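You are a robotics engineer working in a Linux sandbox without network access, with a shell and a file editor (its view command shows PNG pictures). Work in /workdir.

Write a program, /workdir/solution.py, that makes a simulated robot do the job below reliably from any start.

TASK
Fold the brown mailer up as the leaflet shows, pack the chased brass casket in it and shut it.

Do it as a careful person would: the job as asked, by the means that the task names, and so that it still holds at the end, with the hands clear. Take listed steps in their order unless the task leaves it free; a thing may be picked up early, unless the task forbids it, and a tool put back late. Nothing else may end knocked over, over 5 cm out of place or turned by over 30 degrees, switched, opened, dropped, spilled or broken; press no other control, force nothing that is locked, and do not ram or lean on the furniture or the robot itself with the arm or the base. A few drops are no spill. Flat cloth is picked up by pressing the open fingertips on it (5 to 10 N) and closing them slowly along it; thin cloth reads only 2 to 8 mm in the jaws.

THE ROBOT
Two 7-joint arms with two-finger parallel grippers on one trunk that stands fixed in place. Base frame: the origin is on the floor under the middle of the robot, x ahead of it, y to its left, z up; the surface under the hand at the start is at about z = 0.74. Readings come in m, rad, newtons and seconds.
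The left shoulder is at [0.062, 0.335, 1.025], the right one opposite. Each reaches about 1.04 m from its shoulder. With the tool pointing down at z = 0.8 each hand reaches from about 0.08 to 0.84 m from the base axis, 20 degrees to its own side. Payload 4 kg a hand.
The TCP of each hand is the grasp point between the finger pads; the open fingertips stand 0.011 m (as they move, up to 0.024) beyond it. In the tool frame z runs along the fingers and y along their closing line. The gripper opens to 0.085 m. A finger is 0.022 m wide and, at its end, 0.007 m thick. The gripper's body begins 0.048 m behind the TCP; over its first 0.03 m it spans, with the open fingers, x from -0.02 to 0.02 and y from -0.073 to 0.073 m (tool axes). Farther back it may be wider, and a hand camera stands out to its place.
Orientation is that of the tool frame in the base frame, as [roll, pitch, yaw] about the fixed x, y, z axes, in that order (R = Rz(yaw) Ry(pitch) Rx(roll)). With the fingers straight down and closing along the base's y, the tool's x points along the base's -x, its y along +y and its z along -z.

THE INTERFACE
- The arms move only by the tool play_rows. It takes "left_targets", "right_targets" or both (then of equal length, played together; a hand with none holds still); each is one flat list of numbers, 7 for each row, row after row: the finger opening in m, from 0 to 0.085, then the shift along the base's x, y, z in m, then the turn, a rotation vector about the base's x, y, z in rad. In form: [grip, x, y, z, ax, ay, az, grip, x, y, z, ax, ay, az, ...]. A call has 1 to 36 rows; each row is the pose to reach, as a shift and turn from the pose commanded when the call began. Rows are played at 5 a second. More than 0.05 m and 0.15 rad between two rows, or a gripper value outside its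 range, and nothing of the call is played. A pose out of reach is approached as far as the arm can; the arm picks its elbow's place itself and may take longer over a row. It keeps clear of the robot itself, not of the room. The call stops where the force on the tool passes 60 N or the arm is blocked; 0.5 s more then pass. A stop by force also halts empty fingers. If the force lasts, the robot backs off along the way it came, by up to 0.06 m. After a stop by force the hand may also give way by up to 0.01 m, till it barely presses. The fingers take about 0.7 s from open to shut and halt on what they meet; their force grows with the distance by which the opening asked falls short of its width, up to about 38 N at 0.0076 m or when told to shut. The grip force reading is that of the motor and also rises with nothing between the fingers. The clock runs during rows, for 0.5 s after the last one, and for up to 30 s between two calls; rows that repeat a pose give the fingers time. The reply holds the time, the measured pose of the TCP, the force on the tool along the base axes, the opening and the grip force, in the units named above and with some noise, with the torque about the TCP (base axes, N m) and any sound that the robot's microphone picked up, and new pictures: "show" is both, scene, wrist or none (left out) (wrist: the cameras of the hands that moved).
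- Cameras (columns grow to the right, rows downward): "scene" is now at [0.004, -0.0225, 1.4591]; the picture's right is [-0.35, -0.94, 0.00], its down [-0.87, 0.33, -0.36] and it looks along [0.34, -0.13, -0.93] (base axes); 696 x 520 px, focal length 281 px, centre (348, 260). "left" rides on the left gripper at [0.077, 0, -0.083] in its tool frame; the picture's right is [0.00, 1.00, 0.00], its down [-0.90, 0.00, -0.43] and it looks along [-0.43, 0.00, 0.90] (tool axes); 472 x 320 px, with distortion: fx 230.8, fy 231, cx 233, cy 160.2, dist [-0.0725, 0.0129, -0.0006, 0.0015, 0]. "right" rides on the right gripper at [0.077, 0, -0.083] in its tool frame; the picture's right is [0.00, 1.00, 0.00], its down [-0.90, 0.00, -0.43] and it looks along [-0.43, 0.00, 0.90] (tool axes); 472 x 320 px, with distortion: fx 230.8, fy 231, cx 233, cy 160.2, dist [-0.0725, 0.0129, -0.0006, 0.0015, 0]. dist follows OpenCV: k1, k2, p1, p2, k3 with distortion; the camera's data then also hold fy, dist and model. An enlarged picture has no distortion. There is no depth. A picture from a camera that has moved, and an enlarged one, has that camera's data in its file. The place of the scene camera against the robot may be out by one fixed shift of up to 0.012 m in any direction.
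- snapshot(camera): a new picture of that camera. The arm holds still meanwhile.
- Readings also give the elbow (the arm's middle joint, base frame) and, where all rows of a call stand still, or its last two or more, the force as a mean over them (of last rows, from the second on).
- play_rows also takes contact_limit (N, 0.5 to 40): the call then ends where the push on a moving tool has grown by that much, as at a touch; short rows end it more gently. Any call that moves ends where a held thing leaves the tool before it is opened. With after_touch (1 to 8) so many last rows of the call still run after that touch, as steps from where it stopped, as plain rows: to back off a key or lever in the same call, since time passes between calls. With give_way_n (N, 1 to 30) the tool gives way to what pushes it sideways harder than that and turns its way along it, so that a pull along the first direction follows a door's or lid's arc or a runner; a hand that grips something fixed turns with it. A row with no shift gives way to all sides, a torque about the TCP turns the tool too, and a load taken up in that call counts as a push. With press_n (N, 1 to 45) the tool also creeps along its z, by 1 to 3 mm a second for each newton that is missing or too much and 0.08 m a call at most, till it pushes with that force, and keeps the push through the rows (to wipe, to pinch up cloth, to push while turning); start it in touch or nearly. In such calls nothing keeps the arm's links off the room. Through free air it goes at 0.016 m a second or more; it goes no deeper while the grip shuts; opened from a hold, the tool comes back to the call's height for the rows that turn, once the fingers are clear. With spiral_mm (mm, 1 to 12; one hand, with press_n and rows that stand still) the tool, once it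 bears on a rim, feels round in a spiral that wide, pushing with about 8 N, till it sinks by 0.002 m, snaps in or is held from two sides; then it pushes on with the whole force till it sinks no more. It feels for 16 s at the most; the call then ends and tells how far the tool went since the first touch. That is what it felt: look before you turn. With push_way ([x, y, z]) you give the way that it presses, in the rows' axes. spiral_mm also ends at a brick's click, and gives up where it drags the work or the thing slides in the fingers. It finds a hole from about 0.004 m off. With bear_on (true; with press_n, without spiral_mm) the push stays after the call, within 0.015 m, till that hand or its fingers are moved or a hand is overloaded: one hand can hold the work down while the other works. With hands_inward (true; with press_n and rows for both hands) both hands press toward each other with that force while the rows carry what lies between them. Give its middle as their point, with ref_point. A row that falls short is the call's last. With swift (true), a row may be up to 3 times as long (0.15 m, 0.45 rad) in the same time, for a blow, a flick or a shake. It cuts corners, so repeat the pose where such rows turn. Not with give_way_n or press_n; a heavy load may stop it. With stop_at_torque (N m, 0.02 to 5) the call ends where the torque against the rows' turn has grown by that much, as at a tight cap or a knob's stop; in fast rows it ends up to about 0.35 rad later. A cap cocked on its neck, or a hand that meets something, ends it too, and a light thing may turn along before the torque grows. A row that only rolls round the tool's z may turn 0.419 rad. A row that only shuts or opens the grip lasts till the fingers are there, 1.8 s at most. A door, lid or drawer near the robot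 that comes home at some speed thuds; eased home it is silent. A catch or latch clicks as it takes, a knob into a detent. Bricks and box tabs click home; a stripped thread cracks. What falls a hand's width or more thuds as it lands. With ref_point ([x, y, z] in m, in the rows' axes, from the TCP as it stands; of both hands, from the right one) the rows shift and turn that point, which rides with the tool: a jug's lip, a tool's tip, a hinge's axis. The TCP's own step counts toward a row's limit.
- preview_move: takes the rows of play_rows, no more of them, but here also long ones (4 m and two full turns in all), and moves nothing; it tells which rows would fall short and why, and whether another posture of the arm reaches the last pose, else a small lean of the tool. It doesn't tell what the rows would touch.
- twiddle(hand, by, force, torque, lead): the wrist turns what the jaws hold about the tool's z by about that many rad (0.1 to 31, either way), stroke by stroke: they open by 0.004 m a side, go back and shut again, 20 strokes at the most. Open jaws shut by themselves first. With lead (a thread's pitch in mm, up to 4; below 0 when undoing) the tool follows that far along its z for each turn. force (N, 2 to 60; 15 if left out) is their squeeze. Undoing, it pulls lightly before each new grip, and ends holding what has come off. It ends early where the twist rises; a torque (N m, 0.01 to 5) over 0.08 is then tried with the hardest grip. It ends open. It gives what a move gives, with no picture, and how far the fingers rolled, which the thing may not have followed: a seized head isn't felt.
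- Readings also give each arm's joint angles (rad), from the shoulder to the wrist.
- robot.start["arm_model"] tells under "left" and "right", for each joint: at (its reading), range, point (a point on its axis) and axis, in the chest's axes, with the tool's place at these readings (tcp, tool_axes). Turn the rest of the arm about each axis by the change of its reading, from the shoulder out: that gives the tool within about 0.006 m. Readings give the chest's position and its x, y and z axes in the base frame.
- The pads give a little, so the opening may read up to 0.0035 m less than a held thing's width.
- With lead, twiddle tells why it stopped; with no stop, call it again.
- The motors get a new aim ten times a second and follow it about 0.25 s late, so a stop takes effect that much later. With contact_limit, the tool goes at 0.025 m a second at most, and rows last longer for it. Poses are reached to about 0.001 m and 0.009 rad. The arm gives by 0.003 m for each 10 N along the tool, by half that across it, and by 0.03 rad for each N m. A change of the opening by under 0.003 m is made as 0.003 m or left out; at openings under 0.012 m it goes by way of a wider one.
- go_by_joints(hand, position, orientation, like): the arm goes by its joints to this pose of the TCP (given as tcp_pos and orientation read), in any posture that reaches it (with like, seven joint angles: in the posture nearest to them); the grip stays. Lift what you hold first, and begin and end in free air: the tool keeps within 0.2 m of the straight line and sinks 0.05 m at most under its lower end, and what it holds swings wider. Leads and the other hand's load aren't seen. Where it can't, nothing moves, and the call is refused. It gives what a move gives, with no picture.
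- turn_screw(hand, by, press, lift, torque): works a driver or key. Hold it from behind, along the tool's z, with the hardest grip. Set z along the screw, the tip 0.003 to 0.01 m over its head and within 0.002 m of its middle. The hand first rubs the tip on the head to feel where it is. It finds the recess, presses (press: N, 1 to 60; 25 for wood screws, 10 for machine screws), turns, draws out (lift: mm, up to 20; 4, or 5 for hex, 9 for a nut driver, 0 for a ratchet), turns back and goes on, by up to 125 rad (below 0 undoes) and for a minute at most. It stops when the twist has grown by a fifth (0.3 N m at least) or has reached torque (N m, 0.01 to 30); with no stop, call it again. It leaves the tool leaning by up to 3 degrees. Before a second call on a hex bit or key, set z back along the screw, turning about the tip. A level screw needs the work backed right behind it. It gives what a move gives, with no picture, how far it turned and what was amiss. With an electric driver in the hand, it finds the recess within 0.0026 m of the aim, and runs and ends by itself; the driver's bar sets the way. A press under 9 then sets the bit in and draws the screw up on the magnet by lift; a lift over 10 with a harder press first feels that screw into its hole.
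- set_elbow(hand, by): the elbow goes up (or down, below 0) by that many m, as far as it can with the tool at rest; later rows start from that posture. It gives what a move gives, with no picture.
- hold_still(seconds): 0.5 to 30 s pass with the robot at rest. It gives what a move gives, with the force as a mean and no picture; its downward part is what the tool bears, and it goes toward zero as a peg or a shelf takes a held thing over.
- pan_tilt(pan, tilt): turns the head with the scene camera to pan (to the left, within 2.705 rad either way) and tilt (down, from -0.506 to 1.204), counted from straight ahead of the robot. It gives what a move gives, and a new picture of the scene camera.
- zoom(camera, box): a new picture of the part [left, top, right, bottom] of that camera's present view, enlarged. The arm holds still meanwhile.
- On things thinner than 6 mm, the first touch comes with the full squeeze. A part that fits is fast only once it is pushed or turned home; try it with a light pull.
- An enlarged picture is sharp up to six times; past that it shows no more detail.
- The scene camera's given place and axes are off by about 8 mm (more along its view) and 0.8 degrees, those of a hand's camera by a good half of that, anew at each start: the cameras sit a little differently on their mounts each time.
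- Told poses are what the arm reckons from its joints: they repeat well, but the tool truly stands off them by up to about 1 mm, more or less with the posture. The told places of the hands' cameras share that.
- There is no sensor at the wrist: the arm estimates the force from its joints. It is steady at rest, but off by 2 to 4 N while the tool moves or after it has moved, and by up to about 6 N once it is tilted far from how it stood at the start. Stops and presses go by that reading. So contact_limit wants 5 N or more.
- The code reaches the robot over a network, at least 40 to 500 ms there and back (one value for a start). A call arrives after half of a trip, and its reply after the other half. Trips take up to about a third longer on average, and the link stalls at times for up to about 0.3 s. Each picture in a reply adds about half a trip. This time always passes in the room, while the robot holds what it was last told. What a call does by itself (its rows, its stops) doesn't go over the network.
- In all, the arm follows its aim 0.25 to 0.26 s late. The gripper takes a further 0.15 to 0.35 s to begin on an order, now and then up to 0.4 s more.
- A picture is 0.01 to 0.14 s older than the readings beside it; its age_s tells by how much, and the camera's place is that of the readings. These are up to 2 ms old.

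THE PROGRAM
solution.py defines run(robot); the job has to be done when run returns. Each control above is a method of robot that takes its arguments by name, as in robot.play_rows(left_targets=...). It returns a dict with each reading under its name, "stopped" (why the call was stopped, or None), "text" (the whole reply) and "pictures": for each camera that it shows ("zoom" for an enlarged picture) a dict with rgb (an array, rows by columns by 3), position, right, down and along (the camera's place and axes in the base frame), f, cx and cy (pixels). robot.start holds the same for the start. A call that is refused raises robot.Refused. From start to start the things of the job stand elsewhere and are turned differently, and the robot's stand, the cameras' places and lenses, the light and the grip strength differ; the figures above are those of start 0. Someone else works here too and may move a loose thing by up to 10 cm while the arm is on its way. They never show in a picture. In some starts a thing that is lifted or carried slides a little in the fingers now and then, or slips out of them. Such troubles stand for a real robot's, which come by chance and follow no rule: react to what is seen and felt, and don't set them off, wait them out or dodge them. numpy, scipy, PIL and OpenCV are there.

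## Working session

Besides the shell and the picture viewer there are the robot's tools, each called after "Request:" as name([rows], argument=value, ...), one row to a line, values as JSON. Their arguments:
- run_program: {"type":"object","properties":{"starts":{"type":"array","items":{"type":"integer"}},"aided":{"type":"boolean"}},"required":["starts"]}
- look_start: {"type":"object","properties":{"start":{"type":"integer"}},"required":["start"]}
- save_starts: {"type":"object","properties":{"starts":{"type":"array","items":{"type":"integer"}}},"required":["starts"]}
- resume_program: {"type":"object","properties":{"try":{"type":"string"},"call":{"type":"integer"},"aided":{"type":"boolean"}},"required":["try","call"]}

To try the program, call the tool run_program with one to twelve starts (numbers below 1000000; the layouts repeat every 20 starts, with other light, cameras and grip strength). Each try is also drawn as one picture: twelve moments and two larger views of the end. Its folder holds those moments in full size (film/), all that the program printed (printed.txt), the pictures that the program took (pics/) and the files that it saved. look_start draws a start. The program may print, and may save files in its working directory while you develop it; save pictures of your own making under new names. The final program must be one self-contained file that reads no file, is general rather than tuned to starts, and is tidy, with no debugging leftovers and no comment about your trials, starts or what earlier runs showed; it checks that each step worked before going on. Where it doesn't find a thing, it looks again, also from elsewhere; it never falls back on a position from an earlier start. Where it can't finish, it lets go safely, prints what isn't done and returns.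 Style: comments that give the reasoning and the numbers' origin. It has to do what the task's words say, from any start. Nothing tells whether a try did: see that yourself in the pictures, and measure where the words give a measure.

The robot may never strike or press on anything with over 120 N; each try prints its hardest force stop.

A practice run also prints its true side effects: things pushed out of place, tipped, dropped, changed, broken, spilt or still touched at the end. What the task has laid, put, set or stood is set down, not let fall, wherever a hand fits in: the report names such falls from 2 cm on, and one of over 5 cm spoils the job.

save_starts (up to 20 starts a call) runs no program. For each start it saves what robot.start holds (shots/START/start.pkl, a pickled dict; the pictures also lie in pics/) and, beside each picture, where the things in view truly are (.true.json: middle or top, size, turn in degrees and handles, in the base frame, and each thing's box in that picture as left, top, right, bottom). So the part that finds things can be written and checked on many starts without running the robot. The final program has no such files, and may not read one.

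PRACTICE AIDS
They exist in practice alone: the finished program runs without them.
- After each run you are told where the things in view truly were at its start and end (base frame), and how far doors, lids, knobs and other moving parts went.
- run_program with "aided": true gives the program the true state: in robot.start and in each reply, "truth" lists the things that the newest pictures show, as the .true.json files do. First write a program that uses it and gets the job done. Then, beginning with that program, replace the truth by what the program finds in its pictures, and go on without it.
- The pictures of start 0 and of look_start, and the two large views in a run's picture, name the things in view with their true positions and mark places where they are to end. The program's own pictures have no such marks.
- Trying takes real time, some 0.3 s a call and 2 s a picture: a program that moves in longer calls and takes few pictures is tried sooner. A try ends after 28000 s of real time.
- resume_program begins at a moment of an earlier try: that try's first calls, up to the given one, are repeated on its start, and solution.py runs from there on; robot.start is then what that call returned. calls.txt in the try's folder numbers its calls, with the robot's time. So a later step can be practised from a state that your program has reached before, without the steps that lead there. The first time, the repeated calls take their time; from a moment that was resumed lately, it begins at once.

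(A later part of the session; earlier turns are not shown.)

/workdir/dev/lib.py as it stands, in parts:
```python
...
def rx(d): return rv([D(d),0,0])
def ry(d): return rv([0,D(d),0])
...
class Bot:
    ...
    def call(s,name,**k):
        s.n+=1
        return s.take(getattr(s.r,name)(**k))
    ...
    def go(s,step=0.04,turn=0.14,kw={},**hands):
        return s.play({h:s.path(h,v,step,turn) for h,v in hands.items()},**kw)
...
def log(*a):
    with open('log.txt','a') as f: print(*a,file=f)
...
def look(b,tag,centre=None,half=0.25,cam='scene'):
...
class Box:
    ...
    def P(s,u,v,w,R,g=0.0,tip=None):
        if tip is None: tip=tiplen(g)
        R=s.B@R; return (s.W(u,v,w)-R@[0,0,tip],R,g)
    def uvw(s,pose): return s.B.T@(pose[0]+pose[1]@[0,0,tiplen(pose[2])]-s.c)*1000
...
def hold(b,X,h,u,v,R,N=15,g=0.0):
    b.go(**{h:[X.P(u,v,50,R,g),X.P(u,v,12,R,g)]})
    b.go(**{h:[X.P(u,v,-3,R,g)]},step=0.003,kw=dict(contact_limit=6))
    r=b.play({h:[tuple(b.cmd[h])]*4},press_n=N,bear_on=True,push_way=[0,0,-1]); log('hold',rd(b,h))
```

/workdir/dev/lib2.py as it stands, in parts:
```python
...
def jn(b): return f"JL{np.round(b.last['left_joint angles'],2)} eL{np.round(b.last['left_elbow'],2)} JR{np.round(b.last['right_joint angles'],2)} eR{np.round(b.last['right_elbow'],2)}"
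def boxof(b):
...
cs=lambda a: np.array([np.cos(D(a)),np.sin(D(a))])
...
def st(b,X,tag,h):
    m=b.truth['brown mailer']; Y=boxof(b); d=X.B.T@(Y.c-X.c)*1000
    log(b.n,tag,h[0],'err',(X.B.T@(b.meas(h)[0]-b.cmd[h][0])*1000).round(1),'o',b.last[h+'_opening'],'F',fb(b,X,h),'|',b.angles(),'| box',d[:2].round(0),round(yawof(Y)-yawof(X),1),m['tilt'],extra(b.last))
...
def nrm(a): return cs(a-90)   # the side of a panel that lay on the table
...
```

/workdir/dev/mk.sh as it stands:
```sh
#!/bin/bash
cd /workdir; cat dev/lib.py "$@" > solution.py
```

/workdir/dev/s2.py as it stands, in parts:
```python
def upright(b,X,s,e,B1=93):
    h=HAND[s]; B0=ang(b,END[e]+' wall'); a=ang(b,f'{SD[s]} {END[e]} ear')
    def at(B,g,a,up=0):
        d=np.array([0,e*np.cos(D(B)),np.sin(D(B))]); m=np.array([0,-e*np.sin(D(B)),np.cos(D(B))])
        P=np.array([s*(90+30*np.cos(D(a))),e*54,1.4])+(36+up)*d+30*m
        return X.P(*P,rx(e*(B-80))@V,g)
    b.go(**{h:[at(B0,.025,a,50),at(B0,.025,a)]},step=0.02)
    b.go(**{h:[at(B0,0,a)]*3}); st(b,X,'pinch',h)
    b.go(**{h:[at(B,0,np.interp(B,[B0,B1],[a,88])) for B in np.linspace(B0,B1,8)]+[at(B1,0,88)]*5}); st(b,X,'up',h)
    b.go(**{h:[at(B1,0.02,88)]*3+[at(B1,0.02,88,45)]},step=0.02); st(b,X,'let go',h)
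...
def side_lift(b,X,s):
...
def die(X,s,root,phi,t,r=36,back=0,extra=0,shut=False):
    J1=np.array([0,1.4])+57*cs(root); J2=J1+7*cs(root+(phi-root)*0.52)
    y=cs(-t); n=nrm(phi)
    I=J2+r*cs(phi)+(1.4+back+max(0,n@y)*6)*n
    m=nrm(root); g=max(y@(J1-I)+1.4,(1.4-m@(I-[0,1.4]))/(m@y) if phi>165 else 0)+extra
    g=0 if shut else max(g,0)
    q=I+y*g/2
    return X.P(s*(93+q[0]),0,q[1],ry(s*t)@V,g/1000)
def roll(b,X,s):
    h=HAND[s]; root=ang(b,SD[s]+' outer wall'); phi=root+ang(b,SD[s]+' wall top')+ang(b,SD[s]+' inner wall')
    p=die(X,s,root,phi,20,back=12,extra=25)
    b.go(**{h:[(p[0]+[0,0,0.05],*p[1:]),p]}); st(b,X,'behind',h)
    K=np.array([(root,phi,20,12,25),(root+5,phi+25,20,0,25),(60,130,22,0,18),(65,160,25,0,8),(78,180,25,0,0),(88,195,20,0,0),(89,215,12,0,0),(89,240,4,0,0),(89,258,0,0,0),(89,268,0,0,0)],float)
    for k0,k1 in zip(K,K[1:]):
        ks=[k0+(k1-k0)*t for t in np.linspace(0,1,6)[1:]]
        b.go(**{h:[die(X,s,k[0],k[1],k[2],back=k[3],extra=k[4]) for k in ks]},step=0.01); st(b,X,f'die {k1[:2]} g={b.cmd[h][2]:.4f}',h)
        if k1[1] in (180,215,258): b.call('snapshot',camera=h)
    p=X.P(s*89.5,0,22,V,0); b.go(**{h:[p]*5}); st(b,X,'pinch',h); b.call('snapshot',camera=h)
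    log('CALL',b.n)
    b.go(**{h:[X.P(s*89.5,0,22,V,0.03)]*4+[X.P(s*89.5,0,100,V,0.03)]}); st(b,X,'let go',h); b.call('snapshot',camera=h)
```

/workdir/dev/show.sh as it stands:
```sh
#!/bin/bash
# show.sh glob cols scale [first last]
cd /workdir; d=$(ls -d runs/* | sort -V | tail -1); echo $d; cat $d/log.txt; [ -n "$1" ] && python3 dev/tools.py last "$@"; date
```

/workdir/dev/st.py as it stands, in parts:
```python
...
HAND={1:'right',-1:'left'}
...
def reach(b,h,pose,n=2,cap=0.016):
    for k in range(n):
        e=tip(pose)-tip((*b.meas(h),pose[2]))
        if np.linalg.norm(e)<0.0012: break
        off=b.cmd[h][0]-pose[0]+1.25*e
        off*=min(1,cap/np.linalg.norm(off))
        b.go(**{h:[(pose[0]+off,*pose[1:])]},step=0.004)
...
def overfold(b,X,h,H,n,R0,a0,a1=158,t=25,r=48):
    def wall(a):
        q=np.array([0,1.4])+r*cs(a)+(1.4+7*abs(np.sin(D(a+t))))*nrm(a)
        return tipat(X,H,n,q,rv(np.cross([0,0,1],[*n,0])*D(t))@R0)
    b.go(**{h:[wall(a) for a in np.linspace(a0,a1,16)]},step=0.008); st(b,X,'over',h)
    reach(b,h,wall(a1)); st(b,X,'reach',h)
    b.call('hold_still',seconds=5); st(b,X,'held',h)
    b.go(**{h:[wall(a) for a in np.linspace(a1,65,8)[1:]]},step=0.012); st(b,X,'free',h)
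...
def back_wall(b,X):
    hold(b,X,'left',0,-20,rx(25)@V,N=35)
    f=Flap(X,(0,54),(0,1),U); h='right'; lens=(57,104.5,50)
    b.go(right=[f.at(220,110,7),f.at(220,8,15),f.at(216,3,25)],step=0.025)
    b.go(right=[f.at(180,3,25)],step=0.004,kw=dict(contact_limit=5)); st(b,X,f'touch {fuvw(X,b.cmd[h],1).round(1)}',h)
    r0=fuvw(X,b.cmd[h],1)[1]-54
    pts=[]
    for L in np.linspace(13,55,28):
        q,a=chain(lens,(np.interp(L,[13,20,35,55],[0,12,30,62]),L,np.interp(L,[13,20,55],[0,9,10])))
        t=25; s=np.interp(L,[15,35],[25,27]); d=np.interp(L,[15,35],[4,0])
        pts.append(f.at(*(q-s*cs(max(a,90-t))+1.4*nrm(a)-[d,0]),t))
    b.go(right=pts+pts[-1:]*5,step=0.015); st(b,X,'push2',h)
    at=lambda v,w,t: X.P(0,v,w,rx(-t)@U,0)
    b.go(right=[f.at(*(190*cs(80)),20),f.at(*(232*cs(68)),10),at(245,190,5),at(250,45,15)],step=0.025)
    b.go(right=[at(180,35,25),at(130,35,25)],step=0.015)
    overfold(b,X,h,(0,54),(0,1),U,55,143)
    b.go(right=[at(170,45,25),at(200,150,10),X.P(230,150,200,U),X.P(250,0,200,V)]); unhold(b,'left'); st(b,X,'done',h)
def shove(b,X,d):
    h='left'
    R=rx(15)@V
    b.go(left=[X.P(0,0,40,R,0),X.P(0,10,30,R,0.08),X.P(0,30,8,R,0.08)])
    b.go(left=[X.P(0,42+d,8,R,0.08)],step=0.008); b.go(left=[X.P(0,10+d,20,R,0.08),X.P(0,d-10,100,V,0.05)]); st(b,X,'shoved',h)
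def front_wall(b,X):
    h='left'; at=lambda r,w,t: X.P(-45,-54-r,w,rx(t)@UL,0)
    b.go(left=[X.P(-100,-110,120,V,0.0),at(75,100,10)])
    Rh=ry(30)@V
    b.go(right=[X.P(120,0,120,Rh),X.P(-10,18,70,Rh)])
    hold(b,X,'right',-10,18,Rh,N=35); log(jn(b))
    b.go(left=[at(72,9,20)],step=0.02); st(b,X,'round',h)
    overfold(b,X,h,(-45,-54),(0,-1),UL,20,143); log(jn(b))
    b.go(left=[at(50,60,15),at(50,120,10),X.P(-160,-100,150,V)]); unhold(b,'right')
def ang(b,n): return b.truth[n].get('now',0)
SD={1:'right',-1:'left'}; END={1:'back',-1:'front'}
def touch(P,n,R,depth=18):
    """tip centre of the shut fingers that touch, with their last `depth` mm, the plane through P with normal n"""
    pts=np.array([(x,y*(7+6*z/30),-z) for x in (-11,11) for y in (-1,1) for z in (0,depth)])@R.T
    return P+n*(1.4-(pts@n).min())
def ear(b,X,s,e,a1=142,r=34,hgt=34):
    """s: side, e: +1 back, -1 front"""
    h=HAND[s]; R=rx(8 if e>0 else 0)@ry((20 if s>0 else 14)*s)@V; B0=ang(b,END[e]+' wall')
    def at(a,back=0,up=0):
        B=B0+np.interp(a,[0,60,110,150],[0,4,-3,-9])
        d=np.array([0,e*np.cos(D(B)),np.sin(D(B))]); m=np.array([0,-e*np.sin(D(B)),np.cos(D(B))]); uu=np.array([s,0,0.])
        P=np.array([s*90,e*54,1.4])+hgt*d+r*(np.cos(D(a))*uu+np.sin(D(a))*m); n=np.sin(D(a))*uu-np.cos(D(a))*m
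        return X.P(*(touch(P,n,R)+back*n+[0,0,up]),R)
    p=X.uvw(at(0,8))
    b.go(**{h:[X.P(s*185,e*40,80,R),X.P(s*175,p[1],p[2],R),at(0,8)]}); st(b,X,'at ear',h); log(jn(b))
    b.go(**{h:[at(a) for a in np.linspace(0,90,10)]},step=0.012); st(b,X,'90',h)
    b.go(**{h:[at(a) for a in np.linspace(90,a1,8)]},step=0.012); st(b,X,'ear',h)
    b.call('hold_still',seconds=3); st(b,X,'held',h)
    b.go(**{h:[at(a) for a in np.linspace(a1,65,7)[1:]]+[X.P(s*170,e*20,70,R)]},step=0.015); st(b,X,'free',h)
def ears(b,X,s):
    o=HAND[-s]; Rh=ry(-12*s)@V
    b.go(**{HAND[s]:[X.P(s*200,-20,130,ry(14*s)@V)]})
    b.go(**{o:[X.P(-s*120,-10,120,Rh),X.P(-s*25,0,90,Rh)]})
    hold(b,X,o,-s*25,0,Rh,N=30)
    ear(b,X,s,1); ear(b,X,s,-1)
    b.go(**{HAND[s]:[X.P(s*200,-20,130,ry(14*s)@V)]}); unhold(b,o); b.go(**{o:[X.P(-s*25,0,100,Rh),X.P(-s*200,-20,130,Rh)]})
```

```bash
cd /workdir; dev/show.sh '*right' 3 1.3 | cut -c1-280
```

```text
runs/031_start0
2 begin BW=78 FW=81 LBE=82 LFE=84 L=-16 RBE=82 RFE=85 RIW=4 RLW=-1 ROW=50 RWT=20 [0.443, -0.136, 0.741] -88.0 0
3 behind r err [-0.3  0.  -0.5] o 0.0241 F [ 0.2 -0.9  1.2] | BW=78 FW=81 LBE=82 LFE=84 L=-16 RBE=82 RFE=85 RIW=4 RLW=-1 ROW=50 RWT=20 | box [-0. -0.] 0.0 0 
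4 die [54.6 99. ] g=0.0390 r err [-0.1 -0.6 -0.4] o 0.0396 F [ 0.5 -1.1  0.3] | BW=78 FW=81 LBE=82 LFE=84 L=-16 RBE=82 RFE=85 RIW=4 RLW=-1 ROW=65 RWT=22 | box [-0. -0.] 0.0 0 
5 die [ 60. 130.] g=0.0525 r err [-0.5 -0.6 -1. ] o 0.0524 F [-0.  -0.5  0.2] | BW=77 FW=81 LBE=82 LFE=84 L=-16 RBE=86 RFE=87 RIW=6 RLW=-1 ROW=79 RWT=26 | box [-0. -0.] 0.0 0 
6 die [ 65. 160.] g=0.0507 r err [-0.9  0.1 -0. ] o 0.0501 F [ 0.3 -0.6  3.7] | BW=77 FW=81 LBE=82 LFE=84 L=-16 RBE=94 RFE=95 RIW=10 RLW=-1 ROW=91 RWT=40 | box [-0. -0.] 0.0 0 
7 die [ 78. 180.] g=0.0436 r err [0.2 0.1 0.8] o 0.0456 F [ 1.3 -0.7  4.4] | BW=77 FW=81 LBE=82 LFE=84 L=-16 RBE=102 RFE=108 RIW=14 RLW=-1 ROW=93 RWT=62 | box [-0. -0.] 0.0 0 
9 die [ 88. 195.] g=0.0442 r err [-0.7  0.2  0.9] o 0.0464 F [ 0.4 -0.6  6. ] | BW=78 FW=81 LBE=82 LFE=84 L=-16 RBE=103 RFE=102 RIW=25 RLW=-1 ROW=92 RWT=70 | box [-0. -0.] 0.0 0 
10 die [ 89. 215.] g=0.0384 r err [0.1 0.2 3.5] o 0.0416 F [ 1.  -1.2 11.1] | BW=78 FW=81 LBE=82 LFE=84 L=-16 RBE=99 RFE=101 RIW=70 RLW=-1 ROW=92 RWT=62 | box [-0. -0.] 0.0 0 
12 die [ 89. 240.] g=0.0270 r err [-1.5  0.2  8.2] o 0.0368 F [ 0.5 -4.5 21.9] | BW=78 FW=80 LBE=82 LFE=84 L=-16 RBE=92 RFE=91 RIW=99 RLW=-1 ROW=90 RWT=58 | box [-0. -0.] 0.0 0 
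   OFF 13 right 0.0122 0.005 
13 die [ 89. 258.] g=0.0172 r err [-4.9  0.2 11.1] o 0.0356 F [-5.2 -6.3 26.6] | BW=78 FW=80 LBE=82 LFE=84 L=-16 RBE=89 RFE=89 RIW=108 RLW=-1 ROW=89 RWT=57 | box [-0. -0.] 0.0 0 
   OFF 15 right 0.0135 0.004 
15 die [ 89. 268.] g=0.0111 r err [-8.1  0.2 10.8] o 0.0356 F [-9.  -6.  27.4] | BW=79 FW=81 LBE=82 LFE=84 L=-16 RBE=89 RFE=89 RIW=112 RLW=-1 ROW=90 RWT=58 | box [-0. -0.] 0.0 0 
   OFF 16 right 0.0125 0.004 
16 pinch r err [-7.5  0.3 10. ] o 0.0352 F [-9.  -5.4 25.2] | BW=80 FW=81 LBE=82 LFE=84 L=-16 RBE=90 RFE=89 RIW=114 RLW=-1 ROW=90 RWT=61 | box [-0. -0.] 0.0 0 
CALL 17
18 let go r err [-0.2  0.1 -1. ] o 0.0304 F [ 0.4 -0.8 -0.6] | BW=80 FW=81 LBE=82 LFE=84 L=-16 RBE=82 RFE=85 RIW=67 RLW=-1 ROW=53 RWT=36 | box [-0. -0.] 0.0 0 
20 rolled BW=80 FW=81 LBE=82 LFE=84 L=-16 RBE=82 RFE=85 RIW=67 RLW=-1 ROW=53 RWT=36 [0.443, -0.136, 0.741] -87.0 0
CALL 20
/workdir/runs/031_start0 5
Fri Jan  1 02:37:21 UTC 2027
```

View /workdir/pics/m.png

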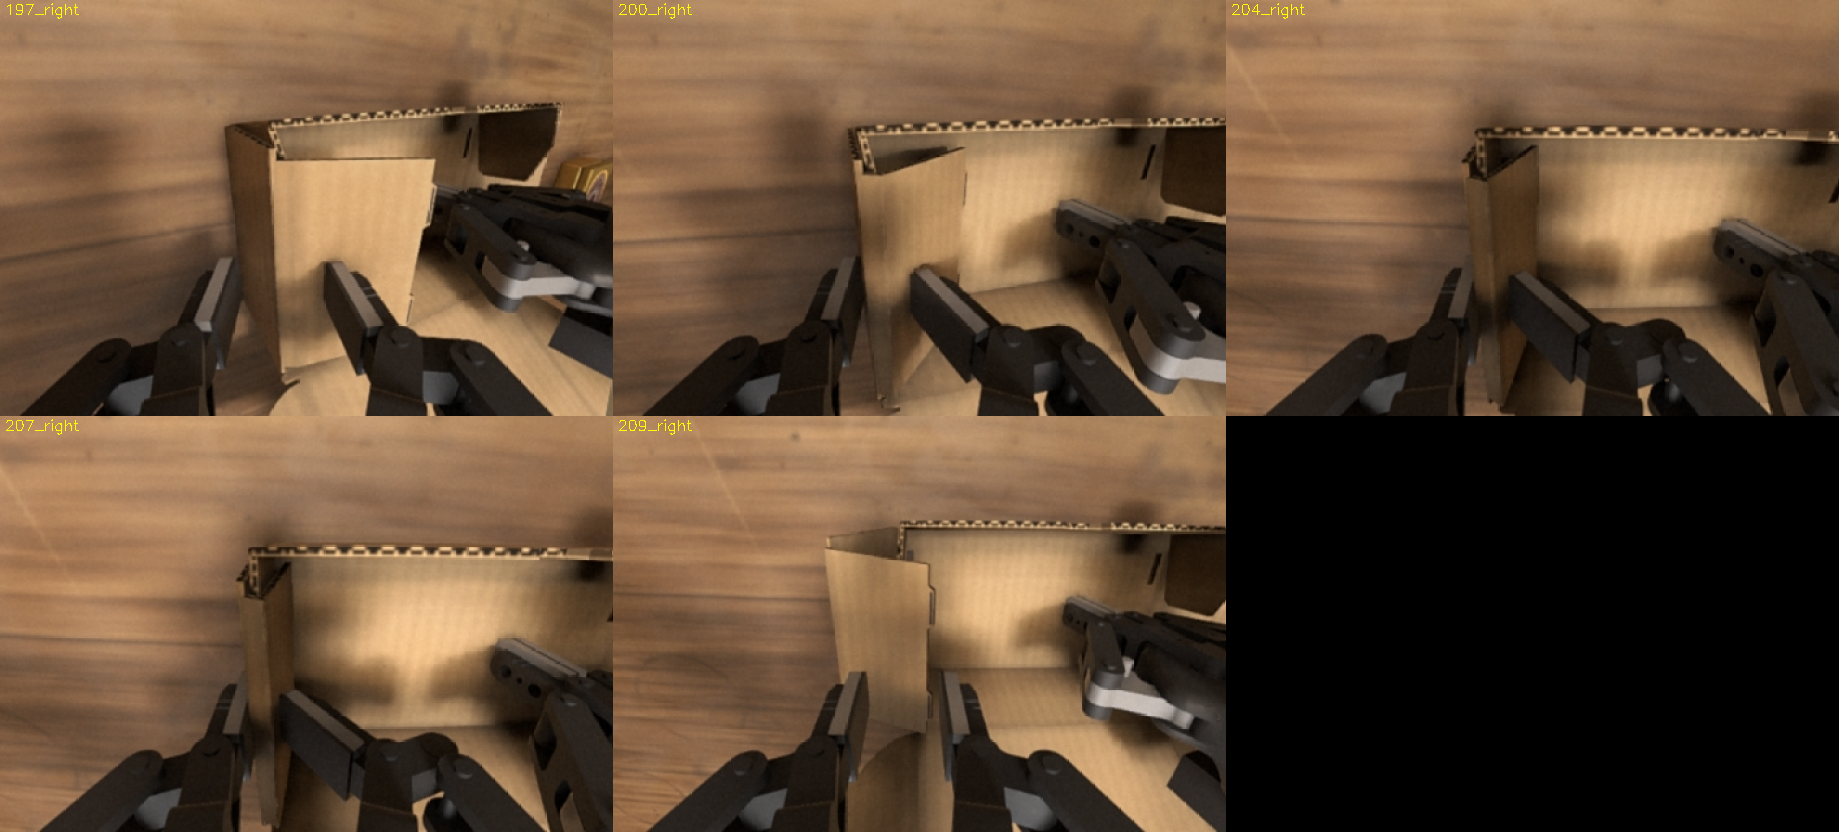

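```bash
cd /workdir
python3 - <<'E'
s=open('dev/st.py').read()
s=s.replace("reach(b,h,wall(a1)); st(b,X,'reach',h)","reach(b,h,wall(a1),3,0.022); st(b,X,'reach',h)").replace("b.call('hold_still',seconds=5)","b.call('hold_still',seconds=8)")
s=s.replace("U,55,143)","U,55,158)").replace("UL,20,143)","UL,20,159)")
s=s.replace("""    p=X.uvw(at(0,8))
    b.go(**{h:[X.P(s*185,e*40,80,R),X.P(s*175,p[1],p[2],R),at(0,8)]}); st(b,X,'at ear',h); log(jn(b))
    b.go(**{h:[at(a) for a in np.linspace(0,90,10)]},step=0.012); st(b,X,'90',h)""","""    a0=ang(b,f'{SD[s]} {END[e]} ear'); p=X.uvw(at(a0,6))
    b.go(**{h:[X.P(s*185,e*40,80,R),X.P(s*170,p[1],p[2],R),at(a0,6)]}); st(b,X,'at ear',h); log(jn(b))
    b.go(**{h:[at(a) for a in np.linspace(a0,90,14)]},step=0.012); st(b,X,'90',h)""")
s=s.replace("B=B0+np.interp(a,[0,60,110,150],[0,4,-3,-9])","B=B0+np.interp(a,[0,60,110,150],[0,0,-7,-13])")
s=s.replace("uu=np.array([s,0,0.])\n","uu=np.array([s,0,0.]); r=np.interp(a,[-30,30],[44,34])\n")
open('dev/st.py','w').write(s)
E
cat > dev/r.py <<'E'
def run(robot):
    b=Bot(robot); look(b,'begin',centre=[0.4,-0.13,0.74]); X=boxof(b)
    back_wall(b,X); X=boxof(b)
    shove(b,X,90); look(b,'shoved'); X=boxof(b); log('CALL',b.n)
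    front_wall(b,X); look(b,'front'); X=boxof(b); log('CALL',b.n)
    b.go(right=[X.P(10,0,110,ry(20)@V)])
    ears(b,X,-1); look(b,'left ears'); X=boxof(b)
    ears(b,X,1); look(b,'right ears'); X=boxof(b); log('CALL',b.n)
    s=1; o=HAND[-s]; Rh=ry(-13*s)@V
    b.go(**{o:[X.P(-s*120,-10,120,Rh),X.P(-s*30,0,100,Rh)]})
    hold(b,X,o,-s*30,0,Rh,N=30)
    upright(b,X,s,1); upright(b,X,s,-1); log('CALL',b.n)
    side_lift(b,X,s); look(b,'lifted'); log('CALL',b.n)
E
dev/mk.sh dev/lib2.py dev/kin.py dev/st.py dev/s2.py dev/r.py
```

```text
(no output)
```

Request:
resume_program(try="027_start0", call=39, aided=true)

```text
start 0: the program ran to its end; ended at 334 s after 106 calls; force stops 0; side effects: mailer is still touched; picture: runs/032_start0/film.png
truly, at the start (base frame, m): brown mailer middle [0.385, -0.175, 0.741], turned -42.0 degrees; chased brass casket middle [0.482, 0.148, 0.756], turned -176.0 degrees; brown mailer inside top [0.387, -0.172, 0.743], turned -42.0 degrees; brown mailer right inner wall middle [0.522, -0.299, 0.741], turned to 0.0 degrees (shut 90.0, open 0.0); brown mailer right wall top middle [0.499, -0.278, 0.741], turned to 0.0 degrees (shut 90.0, open 0.0); brown mailer right outer wall middle [0.475, -0.256, 0.741], turned to -0.0 degrees (shut 90.0, open 0.0); brown mailer right front ear middle [0.415, -0.311, 0.741], turned to -0.0 degrees (shut 90.0, open 0.0); brown mailer right back ear middle [0.523, -0.19, 0.741], turned to 0.0 degrees (shut 90.0, open 0.0); brown mailer right lid wing middle [0.571, -0.122, 0.741], turned to 0.0 degrees (shut 90.0, open 0.0); brown mailer tuck flap middle [0.546, 0.004, 0.741], turned to -0.0 degrees (shut 90.0, open 0.0); brown mailer front wall middle [0.33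, -0.236, 0.741], turned to 0.0 degrees (shut 90.0, open 0.0); brown mailer back wall middle [0.44, -0.113, 0.741], turned to -0.0 degrees (shut 90.0, open 0.0); brown mailer left lid wing middle [0.418, 0.016, 0.741], turned to 0.0 degrees (shut 90.0, open 0.0); brown mailer lid middle [0.494, -0.053, 0.741], turned to -0.0 degrees (shut 90.0, open 0.0); leaflet middle [0.798, -0.084, 0.873], turned -101.0 degrees; brown mailer left back ear middle [0.355, -0.038, 0.741], turned to 0.0 degrees (shut 90.0, open 0.0)
truly, at the end (base frame, m): brown mailer middle [0.449, -0.128, 0.741], turned -95.0 degrees; chased brass casket middle [0.482, 0.148, 0.756], turned -176.0 degrees; brown mailer inside top [0.453, -0.129, 0.743], turned -95.0 degrees; brown mailer left front ear middle [0.417, -0.037, 0.774], turned to 93.6 degrees (shut 90.0, open 0.0); brown mailer back wall middle [0.507, -0.133, 0.77], turned to 82.7 degrees (shut 90.0, open 0.0); brown mailer front wall middle [0.388, -0.123, 0.769], turned to 73.3 degrees (shut 90.0, open 0.0); brown mailer left outer wall middle [0.459, -0.007, 0.742], turned to 0.9 degrees (shut 90.0, open 0.0); brown mailer right inner wall middle [0.438, -0.271, 0.816], turned to 17.5 degrees (shut 90.0, open 0.0); brown mailer left back ear middle [0.531, -0.027, 0.766], turned to -41.9 degrees (shut 90.0, open 0.0); brown mailer right wall top middle [0.439, -0.261, 0.787], turned to 6.9 degrees (shut 90.0, open 0.0); brown mailer left wall top middle [0.462, 0.025, 0.742], turned to 0.2 degrees (shut 90.0, open 0.0); brown mailer right lid wing middle [0.541, -0.238, 0.835], turned to -16.8 degrees (shut 90.0, open 0.0); brown mailer lid middle [0.544, -0.136, 0.838], turned to -32.5 degrees (shut 90.0, open 0.0); brown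 mailer right front ear middle [0.402, -0.222, 0.774], turned to 72.2 degrees (shut 90.0, open 0.0); brown mailer right outer wall middle [0.44, -0.24, 0.763], turned to 48.3 degrees (shut 90.0, open 0.0); brown mailer left lid wing middle [0.555, -0.034, 0.837], turned to -7.0 degrees (shut 90.0, open 0.0)
truly, parts that move: brown mailer right inner wall turns from 90 (shut) to 0 (open) degrees: 0 at the start, 0 to 40.1 on the way, 17.5 at the end; brown mailer right wall top turns from 90 (shut) to 0 (open) degrees: 0 at the start, -0.4 to 19.3 on the way, 6.9 at the end; brown mailer right outer wall turns from 90 (shut) to 0 (open) degrees: -0 at the start, -0 to 94.2 on the way, 48.3 at the end; brown mailer right front ear turns from 90 (shut) to 0 (open) degrees: -0 at the start, -71.9 to 100.9 on the way, 72.2 at the end; brown mailer right back ear turns from 90 (shut) to 0 (open) degrees: 0 at the start, -75.1 to 0 on the way, -42.3 at the end; brown mailer right lid wing turns from 90 (shut) to 0 (open) degrees: 0 at the start, -16.8 to 0 on the way, -16.8 at the end; brown mailer tuck flap turns from 90 (shut) to 0 (open) degrees: -0 at the start, -0 to 6.9 on the way, -0 at the end; brown mailer front wall turns from 90 (shut) to 0 (open) degrees: 0 at the start, 0 to 158.7 on the way, 73.3 at the end
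```

```bash
cd /workdir; dev/show.sh | grep -v '^JL' | cut -c1-200
```

```text
runs/032_start0
2 begin FW=16 L=6 TF=1 [0.346, -0.131, 0.742] -89.0 0
hold l p[ 0.316  -0.1308  0.7683] F[-5.8 10.6 34.2] o0.0
7 touch [ -0.5 257.1   4.2] r err [0. 0. 0.] o 0.0504 F [-0.4 -0.2  1.6] | FW=16 L=7 TF=1 | box [ 0. -0.] 0.0 0 stopped in row 6 (right hand): the force on the tool changed by as much as was asked; th
9 push2 r err [ 0.7  0.3 -0.6] o 0.0504 F [-0.6  0.9  3.1] | BW=89 FW=16 L=19 TF=2 | box [1. 0.] 0.0 0 
   OFF 12 right 0.0119 0.005 
12 over r err [1.1 6.9 9.7] o 0.0 F [ 3.9  7.6 22.8] | BW=143 FW=16 LBE=-14 L=-37 RBE=-14 | box [1. 0.] 0.0 0 
   OFF 13 right 0.014 0.009 
   OFF 14 right 0.0117 0.011 
15 reach r err [2.7 6.6 4.4] o 0.0 F [ 4.2  8.7 11.3] | BW=160 FW=16 LBE=-75 L=-60 RBE=-75 | box [1. 0.] 0.0 0 
16 held r err [2.7 6.4 4.4] o 0.0 F [ 4.1  8.5 11.4] | BW=160 FW=16 LBE=-74 L=-60 RBE=-74 | box [1. 0.] 0.0 0 
17 free r err [ 0.8  0.4 -0.8] o 0.0 F [ 0.9 -0.8  1.6] | BW=104 FW=16 LBE=-42 L=-28 RBE=-42 | box [1. 0.] 0.0 0 
19 done r err [ 0.9  1.1 -0.5] o 0.0 F [-1.  -0.8 -1. ] | BW=92 FW=16 LBE=-42 L=-28 RBE=-42 | box [ 1. -0.] 0.1 0 
22 shoved l err [ 0.1  0.6 -1. ] o 0.0501 F [ 1.   0.5 -0.7] | BW=82 FW=16 LBE=-42 L=-29 RBE=-42 | box [ 1. 90.] -0.2 0 
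23 shoved BW=82 FW=16 LBE=-42 L=-29 RBE=-42 [0.436, -0.132, 0.741] -90.0 0
CALL 23
hold r p[ 0.4546 -0.1345  0.764 ] F[-8.  -4.1 35.5] o0.0
29 round l err [-0.   0.1 -0.1] o 0.0 F [-0.  -0.8  0.5] | BW=82 FW=16 LBE=-42 L=-29 RBE=-42 | box [ 0. -0.] -0.1 0 
30 over l err [ 1.1 -3.3  7.7] o 0.0 F [-3.9 -9.  16.9] | BW=82 FW=145 LBE=-42 LFE=-20 L=-29 RBE=-42 RFE=-20 | box [0. 3.] -0.7 0 
33 reach l err [3.2 1.4 3.6] o 0.0 F [ 3.  -0.8  7.5] | BW=82 FW=157 LBE=-42 LFE=-69 L=-29 RBE=-42 RFE=-69 | box [0. 3.] -0.7 0 
34 held l err [3.  1.4 3.6] o 0.0 F [ 2.8 -1.   7.6] | BW=82 FW=157 LBE=-42 LFE=-68 L=-29 RBE=-42 RFE=-68 | box [0. 3.] -0.7 0 
35 free l err [-0.4  0.5  0. ] o 0.0 F [-0.6  0.1 -0.4] | BW=82 FW=93 LBE=-42 LFE=-36 L=-29 RBE=-42 RFE=-36 | box [0. 3.] -0.6 0 
38 front BW=82 FW=93 LBE=-42 LFE=-36 L=-29 RBE=-42 RFE=-36 [0.438, -0.132, 0.741] -90.0 0
CALL 38
hold r p[ 0.4376 -0.161   0.7659] F[-6.6 -3.2 29.5] o0.0
45 at ear l err [-7.3  4.8  2.8] o 0.0 F [-10.9   0.1   8.7] | BW=82 FW=93 LBE=-55 LLW=-21 L=-40 RBE=-41 RFE=-36 | box [3. 5.] -5.5 0 
46 90 l err [ 0.5  0.5 -0.2] o 0.0 F [ 0.7  0.5 -0.2] | BW=82 FW=93 LBE=-42 LFE=-36 LLW=-7 L=-35 RBE=-41 RFE=-36 | box [3. 5.] -5.5 0 
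47 ear l err [-0.6  1.1 -0.6] o 0.0 F [-0.5 -0.5 -0.2] | BW=82 FW=93 LBE=-42 LFE=-36 LLW=-7 L=-35 RBE=-41 RFE=-36 | box [3. 5.] -5.5 0 
48 held l err [-0.6  1.1 -0.7] o 0.0 F [-0.3 -0.5 -0.2] | BW=82 FW=93 LBE=-42 LFE=-36 LLW=-7 L=-35 RBE=-41 RFE=-36 | box [3. 5.] -5.5 0 
49 free l err [-0.4  1.  -0.6] o 0.0 F [ 2.3  1.9 -0.1] | BW=82 FW=93 LBE=-42 LFE=-36 LLW=-7 L=-35 RBE=-41 RFE=-36 | box [3. 5.] -5.5 0 
50 at ear l err [-0.5  1.5 -0.7] o 0.0 F [-0.1 -0.4 -0.3] | BW=82 FW=93 LBE=-42 LFE=-36 L=-35 RBE=-41 RFE=-36 | box [3. 5.] -5.5 0 
51 90 l err [-2.2  1.7 -0.3] o 0.0 F [-3.7 -0.1  1. ] | BW=83 FW=92 LBE=-42 LFE=91 L=-35 RBE=-41 RFE=-36 | box [4. 7.] -6.7 0 
52 ear l err [-0.5  1.4 -0.5] o 0.0 F [-0.5  1.7 -0.3] | BW=83 FW=80 LBE=-42 LFE=164 L=-35 RBE=-41 RFE=-36 | box [5. 7.] -6.7 0 
53 held l err [-0.3  1.4 -0.4] o 0.0 F [0.5 1.6 0.2] | BW=83 FW=80 LBE=-42 LFE=163 L=-35 RBE=-41 RFE=-36 | box [5. 7.] -6.7 0 
54 free l err [-1.1  0.5 -0.8] o 0.0 F [ 1.2 -0.2 -1.4] | BW=83 FW=80 LBE=-42 LFE=94 L=-35 RBE=-41 RFE=-36 | box [5. 7.] -6.7 0 
58 left ears LBE=-42 LFE=94 LLW=-7 L=-34 RBE=-41 RFE=-36 [0.444, -0.135, 0.741] -97.0 0
hold l p[ 0.4496 -0.1041  0.7663] F[-7.5  9.3 30.6] o0.0
64 at ear r err [ 0.5  0.1 -0.6] o 0.0 F [ 0.3 -1.  -1. ] | BW=85 FW=80 LBE=-42 LFE=94 LLW=-7 L=-34 RBE=-51 RLW=-17 | box [-4. 11.] 8.9 0 
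65 90 r err [-0.1  0.   0. ] o 0.0 F [ 0.2 -0.6 -0.2] | BW=85 FW=80 LBE=-42 LFE=94 L=-34 RBE=-42 RFE=-36 RLW=-17 | box [-4. 11.] 8.9 0 
66 ear r err [-0.5  0.2  0.2] o 0.0 F [ 0.6 -0.9 -0.1] | BW=85 FW=80 LBE=-42 LFE=94 L=-34 RBE=-42 RFE=-36 RLW=-17 | box [-3. 11.] 8.9 0 
67 held r err [-0.4  0.2  0.1] o 0.0 F [ 0.6 -1.1 -0.3] | BW=85 FW=80 LBE=-42 LFE=94 L=-34 RBE=-42 RFE=-36 RLW=-17 | box [-3. 11.] 8.9 0 
68 free r err [-0.8  0.1 -0.1] o 0.0 F [-0.5 -0.9 -0.8] | BW=85 FW=80 LBE=-42 LFE=94 LLW=-7 L=-34 RBE=-42 RFE=-36 | box [-3. 11.] 8.9 0 
69 at ear r err [ 0.  -0.7 -0.1] o 0.0 F [ 0.1 -0.5 -0.2] | BW=85 FW=80 LBE=-42 LFE=94 LLW=-7 L=-34 RBE=-42 RFE=-36 | box [-3. 11.] 8.9 0 
70 90 r err [ 4.7  0.2 -1.6] o 0.0 F [11.3 -0.9 -2.6] | BW=85 FW=92 LBE=-42 LFE=94 LLW=-7 L=-34 RBE=-42 RFE=81 | box [-3. 10.] 9.0 0 
   OFF 71 right 0.0128 0.031 
71 ear r err [12.  -3.4 -2.7] o 0.0 F [26.1 -6.4 -1.2] | BW=84 FW=93 LBE=-42 LFE=94 LLW=-7 L=-33 RBE=-42 RFE=88 | box [-18.   8.] 2.1 0 
72 held r err [11.7 -3.4 -2.7] o 0.0 F [25.9 -6.5 -1.3] | BW=84 FW=93 LBE=-42 LFE=94 LLW=-7 L=-33 RBE=-42 RFE=88 | box [-18.   8.] 2.0 0 
73 free r err [-0.1  0.3  0.5] o 0.0 F [-0.6 -2.1 -0.4] | BW=84 FW=92 LBE=-42 LFE=94 LLW=-7 L=-33 RBE=-42 RFE=50 | box [-17.   9.] 2.5 0 
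   OFF 75 left 0.0113 0.0 
77 right ears LBE=-42 LFE=94 LLW=-7 L=-33 RBE=-42 RFE=49 RLW=-17 [0.449, -0.122, 0.741] -94.0 0
CALL 77
hold l p[ 0.4531 -0.086   0.7662] F[-7.8  8.8 29.6] o0.0
83 pinch r err [-0.6  0.2 -0.1] o 0.0 F [ 0.4 -0.3 -0.2] | BW=84 FW=92 LBE=-42 LFE=94 L=-33 RBE=-42 RFE=49 RLW=-17 | box [0. 0.] -0.0 0 
84 up r err [0.1 0.2 0.2] o 0.0 F [ 0.7 -0.9 -0.7] | BW=84 FW=92 LBE=-42 LFE=94 L=-33 RBE=-42 RFE=49 RLW=-17 | box [1. 0.] -0.0 0 
85 let go r err [-0.   0.   0.1] o 0.02 F [ 1.4  0.3 -1.1] | BW=84 FW=92 LBE=-42 LFE=94 LLW=-7 L=-33 RBE=-42 RFE=49 RLW=-17 | box [1. 0.] 0.0 0 
87 pinch r err [-8.2  5.7  3.8] o 0.0036 F [-11.7   6.5   7.5] | BW=84 FW=87 LBE=-42 LFE=94 L=-33 RBE=-42 RFE=87 RLW=-17 | box [ 9. -1.] 0.7 0 
88 up r err [6.2 4.7 3.2] o 0.0032 F [12.6  6.7  9.8] | BW=84 FW=88 LBE=-42 LFE=94 L=-33 RBE=-42 RFE=91 RLW=-17 | box [ 9. -1.] 0.2 0 
89 let go r err [0.1 0.1 0.5] o 0.02 F [ 0.1 -1.5 -0.4] | BW=84 FW=83 LBE=-42 LFE=94 LLW=-7 L=-33 RBE=-42 RFE=52 RLW=-17 | box [ 9. -1.] 0.1 0 
CALL 89
93 in w0=0.1 r err [9.  0.9 1.2] o 0.0524 F [14.   2.   3.2] | BW=84 FW=83 LBE=-42 LFE=94 LLW=-7 L=-33 RBE=-42 RFE=52 | box [ 9. -1.] 0.2 0 
94 arc r err [5.3 0.1 0.8] o 0.0516 F [ 7.6 -0.9  2.1] | BW=84 FW=83 LBE=-42 LFE=94 L=-32 RBE=-42 RFE=52 RIW=15 RLW=-17 RWT=14 | box [ 7. -1.] 0.0 0 
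95 arc r err [ 1.  -0.3  1. ] o 0.0504 F [ 0.2  0.  -1.5] | BW=84 FW=83 LBE=-42 LFE=94 L=-32 RBE=-42 RFE=52 RIW=11 RLW=-17 | box [ 7. -1.] 0.0 0 
96 held r err [ 1.2 -0.3  0.7] o 0.0504 F [ 0.2 -0.1 -1.6] | BW=84 FW=83 LBE=-42 LFE=94 L=-32 RBE=-42 RFE=52 RIW=11 RLW=-17 | box [ 7. -1.] 0.0 0 
97 free r err [ 0.1 -0.5  0.5] o 0.0504 F [ 0.8 -0.6  0.4] | BW=84 FW=83 LBE=-42 LFE=94 LLW=-7 L=-32 RBE=-42 RFE=52 RIW=11 | box [ 7. -1.] 0.0 0 
98 under r err [8.7 0.9 0.8] o 0.0524 F [15.  -0.9  2.7] | BW=84 FW=83 LBE=-42 LFE=94 LLW=-7 L=-32 RBE=-42 RFE=52 RIW=13 | box [ 7. -1.] -0.0 0 
99 raised r err [ 1.2 -0.1  0.8] o 0.0508 F [ 3.7 -0.2 -0.7] | BW=84 FW=81 LBE=-42 LFE=94 L=-32 RBE=-42 RFE=53 RIW=40 RLW=-17 ROW=17 RWT=19 | box [ 5. -0.] -0.1 0 
100 pinched r err [ 1.3 -0.1  0.7] o 0.0029 F [ 1.6 -0.2 -1.2] | BW=84 FW=79 LBE=-42 LFE=94 L=-32 RBE=-42 RFE=52 RIW=37 RLW=-17 ROW=18 RWT=19 | box [ 5. -0.] -0.1 0 
101 root r err [-0.5 -0.3 -2.3] o 0.0029 F [-2.8  0.5 -8.8] | BW=84 FW=68 LBE=-42 LFE=94 L=-32 RBE=-42 RFE=75 RIW=22 RLW=-17 ROW=59 RWT=9 | box [ 5. -0.] -0.2 0 
102 root r err [ 4.1  0.4 -0. ] o 0.0029 F [ 7.8  1.5 -8.4] | BW=83 FW=68 LBE=-42 LFE=94 LOW=2 L=-32 RBE=-68 RFE=100 RIW=7 RLW=-17 ROW=94 RWT=6 | box [6. 0.] -0.0 2 
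103 held r err [3.7 0.3 0.1] o 0.0029 F [ 7.1  1.1 -8.7] | BW=83 FW=68 LBE=-42 LFE=94 LOW=2 L=-32 RBE=-69 RFE=101 RIW=7 RLW=-17 ROW=94 RWT=5 | box [6. 0.] -0.1 2 
105 let go r err [ 0.2 -0.1  0.6] o 0.03 F [ 0.6 -0.9 -0.2] | BW=83 FW=73 LBE=-42 LFE=94 LLW=-7 L=-32 RFE=72 RIW=18 RLW=-17 ROW=48 RWT=7 | box [6. 0.] -0.1 0 
106 lifted BW=83 FW=73 LBE=-42 LFE=94 LLW=-7 L=-32 RFE=72 RIW=18 RLW=-17 ROW=48 RWT=7 [0.449, -0.128, 0.741] -95.0 0
CALL 106
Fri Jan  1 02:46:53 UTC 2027
```

```bash
cd /workdir
python3 - <<'E'
s=open('dev/st.py').read()
s=s.replace("U,55,158)","U,55,149)").replace("UL,20,159)","UL,20,152)")
s=s.replace("r=np.interp(a,[-30,30],[44,34])","r=np.interp(a,[0,95,145],[44,27,36])")
s=s.replace("h=HAND[s]; R=rx(8 if e>0 else 0)@ry((20 if s>0 else 14)*s)@V; B0","h=HAND[s]; B0")
s=s.replace("        B=B0+np.interp(a,[0,60,110,150],[0,0,-7,-13])","        B=np.interp(a,[a0,60,110,150],[B0,82,79,74]); R=rx(8)@ry(s*np.interp(a,[0,70],[30 if e>0 else 16,16]))@V")
s=s.replace("b.go(**{h:[X.P(s*185,e*40,80,R),X.P(s*170,p[1],p[2],R),at(a0,6)]})","R=X.B.T@at(a0)[1]; b.go(**{h:[X.P(s*185,e*40,80,R),X.P(s*170,p[1],p[2],R),at(a0,5)]})")
s=s.replace("+[X.P(s*170,e*20,70,R)]","+[X.P(s*170,e*20,70,ry(16*s)@V)]")
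s=s.replace("hgt=34","hgt=28")
open('dev/st.py','w').write(s)
s=open('dev/s2.py').read()
s=s[:s.index('def roll(')]
s+='''def sideang(b,s):
    root=ang(b,SD[s]+' outer wall'); return root,root+ang(b,SD[s]+' wall top')+ang(b,SD[s]+' inner wall')
def keys(K,n=5): return [[k0+(k1-k0)*t for t in np.linspace(0,1,n+1)[1:]] for k0,k1 in zip(np.array(K,float),np.array(K[1:],float))]
def preroll(b,X,s):
    h=HAND[s]; root,phi=sideang(b,s)
    def at(root,phi,r,back=0):
        R=ry(s*15)@V; J2=np.array([0,1.4])+57*cs(root)+7*cs((root+phi)/2); q=J2+r*cs(phi); n=nrm(phi); n=np.array([s*n[0],0,n[1]])
        return X.P(*(touch(np.array([s*(93+q[0]),0,q[1]]),n,R,depth=12)+back*n),R)
    p=at(root,phi,40,8); b.go(**{h:[(p[0]+[0,0,0.05],*p[1:]),p]}); st(b,X,'behind',h)
    for ks in keys([(root,phi,40),(88,115,38),(91,160,40),(91,200,44),(90,228,48)],7):
        b.go(**{h:[at(*k) for k in ks]},step=0.012); st(b,X,f'pre {ks[-1]}',h)
    b.call('hold_still',seconds=3); st(b,X,'held',h)
    b.go(**{h:[at(88,195,42),at(75,165,42),at(60,135,42),at(55,120,42,10)]},step=0.012); st(b,X,'free',h)
def roll(b,X,s):
    h=HAND[s]; root,phi=sideang(b,s)
    b.go(**{h:[die(X,s,root,phi,25,46,back=10,extra=15)]}); st(b,X,'behind',h)
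    for ks in keys([(root,phi,25,46,10,15),(65,165,28,48,0,5),(80,185,28,48,0,0),(88,200,25,46,0,0),(89,220,18,44,0,0),(89,240,10,42,0,0),(89,258,3,41,0,0),(89,268,0,40,0,0)]):
        b.go(**{h:[die(X,s,*k) for k in ks]},step=0.01); st(b,X,f'die {ks[-1][:2]} g={b.cmd[h][2]:.4f}',h)
        if ks[-1][1] in (200,240): b.call('snapshot',camera=h)
    p=X.P(s*89.5,0,18,V,0); b.go(**{h:[p]*5}); st(b,X,'pinch',h); b.call('snapshot',camera=h)
    log('CALL',b.n)
    b.go(**{h:[X.P(s*89.5,0,12,V,0)]},step=0.002); st(b,X,'down',h)
    b.go(**{h:[X.P(s*89.5,0,16,V,0.03)]*4+[X.P(s*89.5,0,100,V,0.03)]}); st(b,X,'let go',h); b.call('snapshot',camera=h)
'''
open('dev/s2.py','w').write(s)
E
dev/mk.sh dev/lib2.py dev/kin.py dev/st.py dev/s2.py dev/r.py
```

```text
(no output)
```

Request:
resume_program(try="027_start0", call=39, aided=true)

```text
start 0: the program ran to its end; ended at 336 s after 106 calls; force stops 0; side effects: mailer is still touched; picture: runs/033_start0/film.png
truly, at the start (base frame, m): brown mailer middle [0.385, -0.175, 0.741], turned -42.0 degrees; chased brass casket middle [0.482, 0.148, 0.756], turned -176.0 degrees; brown mailer inside top [0.387, -0.172, 0.743], turned -42.0 degrees; brown mailer right inner wall middle [0.522, -0.299, 0.741], turned to 0.0 degrees (shut 90.0, open 0.0); brown mailer right wall top middle [0.499, -0.278, 0.741], turned to 0.0 degrees (shut 90.0, open 0.0); brown mailer right outer wall middle [0.475, -0.256, 0.741], turned to -0.0 degrees (shut 90.0, open 0.0); brown mailer right front ear middle [0.415, -0.311, 0.741], turned to -0.0 degrees (shut 90.0, open 0.0); brown mailer right back ear middle [0.523, -0.19, 0.741], turned to 0.0 degrees (shut 90.0, open 0.0); brown mailer right lid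 wing middle [0.571, -0.122, 0.741], turned to 0.0 degrees (shut 90.0, open 0.0); brown mailer tuck flap middle [0.546, 0.004, 0.741], turned to -0.0 degrees (shut 90.0, open 0.0); brown mailer front wall middle [0.33, -0.236, 0.741], turned to 0.0 degrees (shut 90.0, open 0.0); brown mailer back wall middle [0.44, -0.113, 0.741], turned to -0.0 degrees (shut 90.0, open 0.0); brown mailer left lid wing middle [0.418, 0.016, 0.741], turned to 0.0 degrees (shut 90.0, open 0.0); brown mailer lid middle [0.494, -0.053, 0.741], turned to -0.0 degrees (shut 90.0, open 0.0); leaflet middle [0.798, -0.084, 0.873], turned -101.0 degrees; brown mailer left back ear middle [0.355, -0.038, 0.741], turned to 0.0 degrees (shut 90.0, open 0.0)
truly, at the end (base frame, m): brown mailer middle [0.447, -0.163, 0.741], turned -91.0 degrees; chased brass casket middle [0.482, 0.148, 0.756], turned -176.0 degrees; brown mailer inside top [0.451, -0.164, 0.743], turned -91.0 degrees; brown mailer front wall middle [0.391, -0.163, 0.77], turned to 87.1 degrees (shut 90.0, open 0.0); brown mailer back wall middle [0.508, -0.164, 0.769], turned to 75.3 degrees (shut 90.0, open 0.0); brown mailer left front ear middle [0.411, -0.059, 0.77], turned to 53.1 degrees (shut 90.0, open 0.0); brown mailer right inner wall middle [0.445, -0.305, 0.818], turned to 1.4 degrees (shut 90.0, open 0.0); brown mailer left outer wall middle [0.448, -0.041, 0.742], turned to 0.8 degrees (shut 90.0, open 0.0); brown mailer left back ear middle [0.514, -0.051, 0.766], turned to -13.9 degrees (shut 90.0, open 0.0); brown mailer right wall top middle [0.445, -0.295, 0.788], turned to 21.0 degrees (shut 90.0, open 0.0); brown mailer left wall top middle [0.448, -0.01, 0.742], turned to 0.1 degrees (shut 90.0, open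 0.0); brown mailer right lid wing middle [0.548, -0.267, 0.838], turned to -0.2 degrees (shut 90.0, open 0.0); brown mailer lid middle [0.548, -0.165, 0.837], turned to -24.2 degrees (shut 90.0, open 0.0); brown mailer right back ear middle [0.484, -0.259, 0.774], turned to 77.5 degrees (shut 90.0, open 0.0); brown mailer right front ear middle [0.414, -0.256, 0.77], turned to 83.8 degrees (shut 90.0, open 0.0); brown mailer right outer wall middle [0.445, -0.275, 0.763], turned to 49.3 degrees (shut 90.0, open 0.0)
truly, parts that move: brown mailer right inner wall turns from 90 (shut) to 0 (open) degrees: 0 at the start, -3.4 to 12.9 on the way, 1.4 at the end; brown mailer right wall top turns from 90 (shut) to 0 (open) degrees: 0 at the start, 0 to 43.9 on the way, 21 at the end; brown mailer right outer wall turns from 90 (shut) to 0 (open) degrees: -0 at the start, -0 to 90.7 on the way, 49.3 at the end; brown mailer right front ear turns from 90 (shut) to 0 (open) degrees: -0 at the start, -44.8 to 146.6 on the way, 83.8 at the end; brown mailer right back ear turns from 90 (shut) to 0 (open) degrees: 0 at the start, -46.6 to 136.7 on the way, 77.5 at the end; brown mailer right lid wing turns from 90 (shut) to 0 (open) degrees: 0 at the start, -0.2 to 0 on the way, -0.2 at the end; brown mailer tuck flap turns from 90 (shut) to 0 (open) degrees: -0 at the start, -0 to 2 on the way, -0 at the end; brown mailer front wall turns from 90 (shut) to 0 (open) degrees: 0 at the start, 0 to 150.9 on the way, 87.1 at the end
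```

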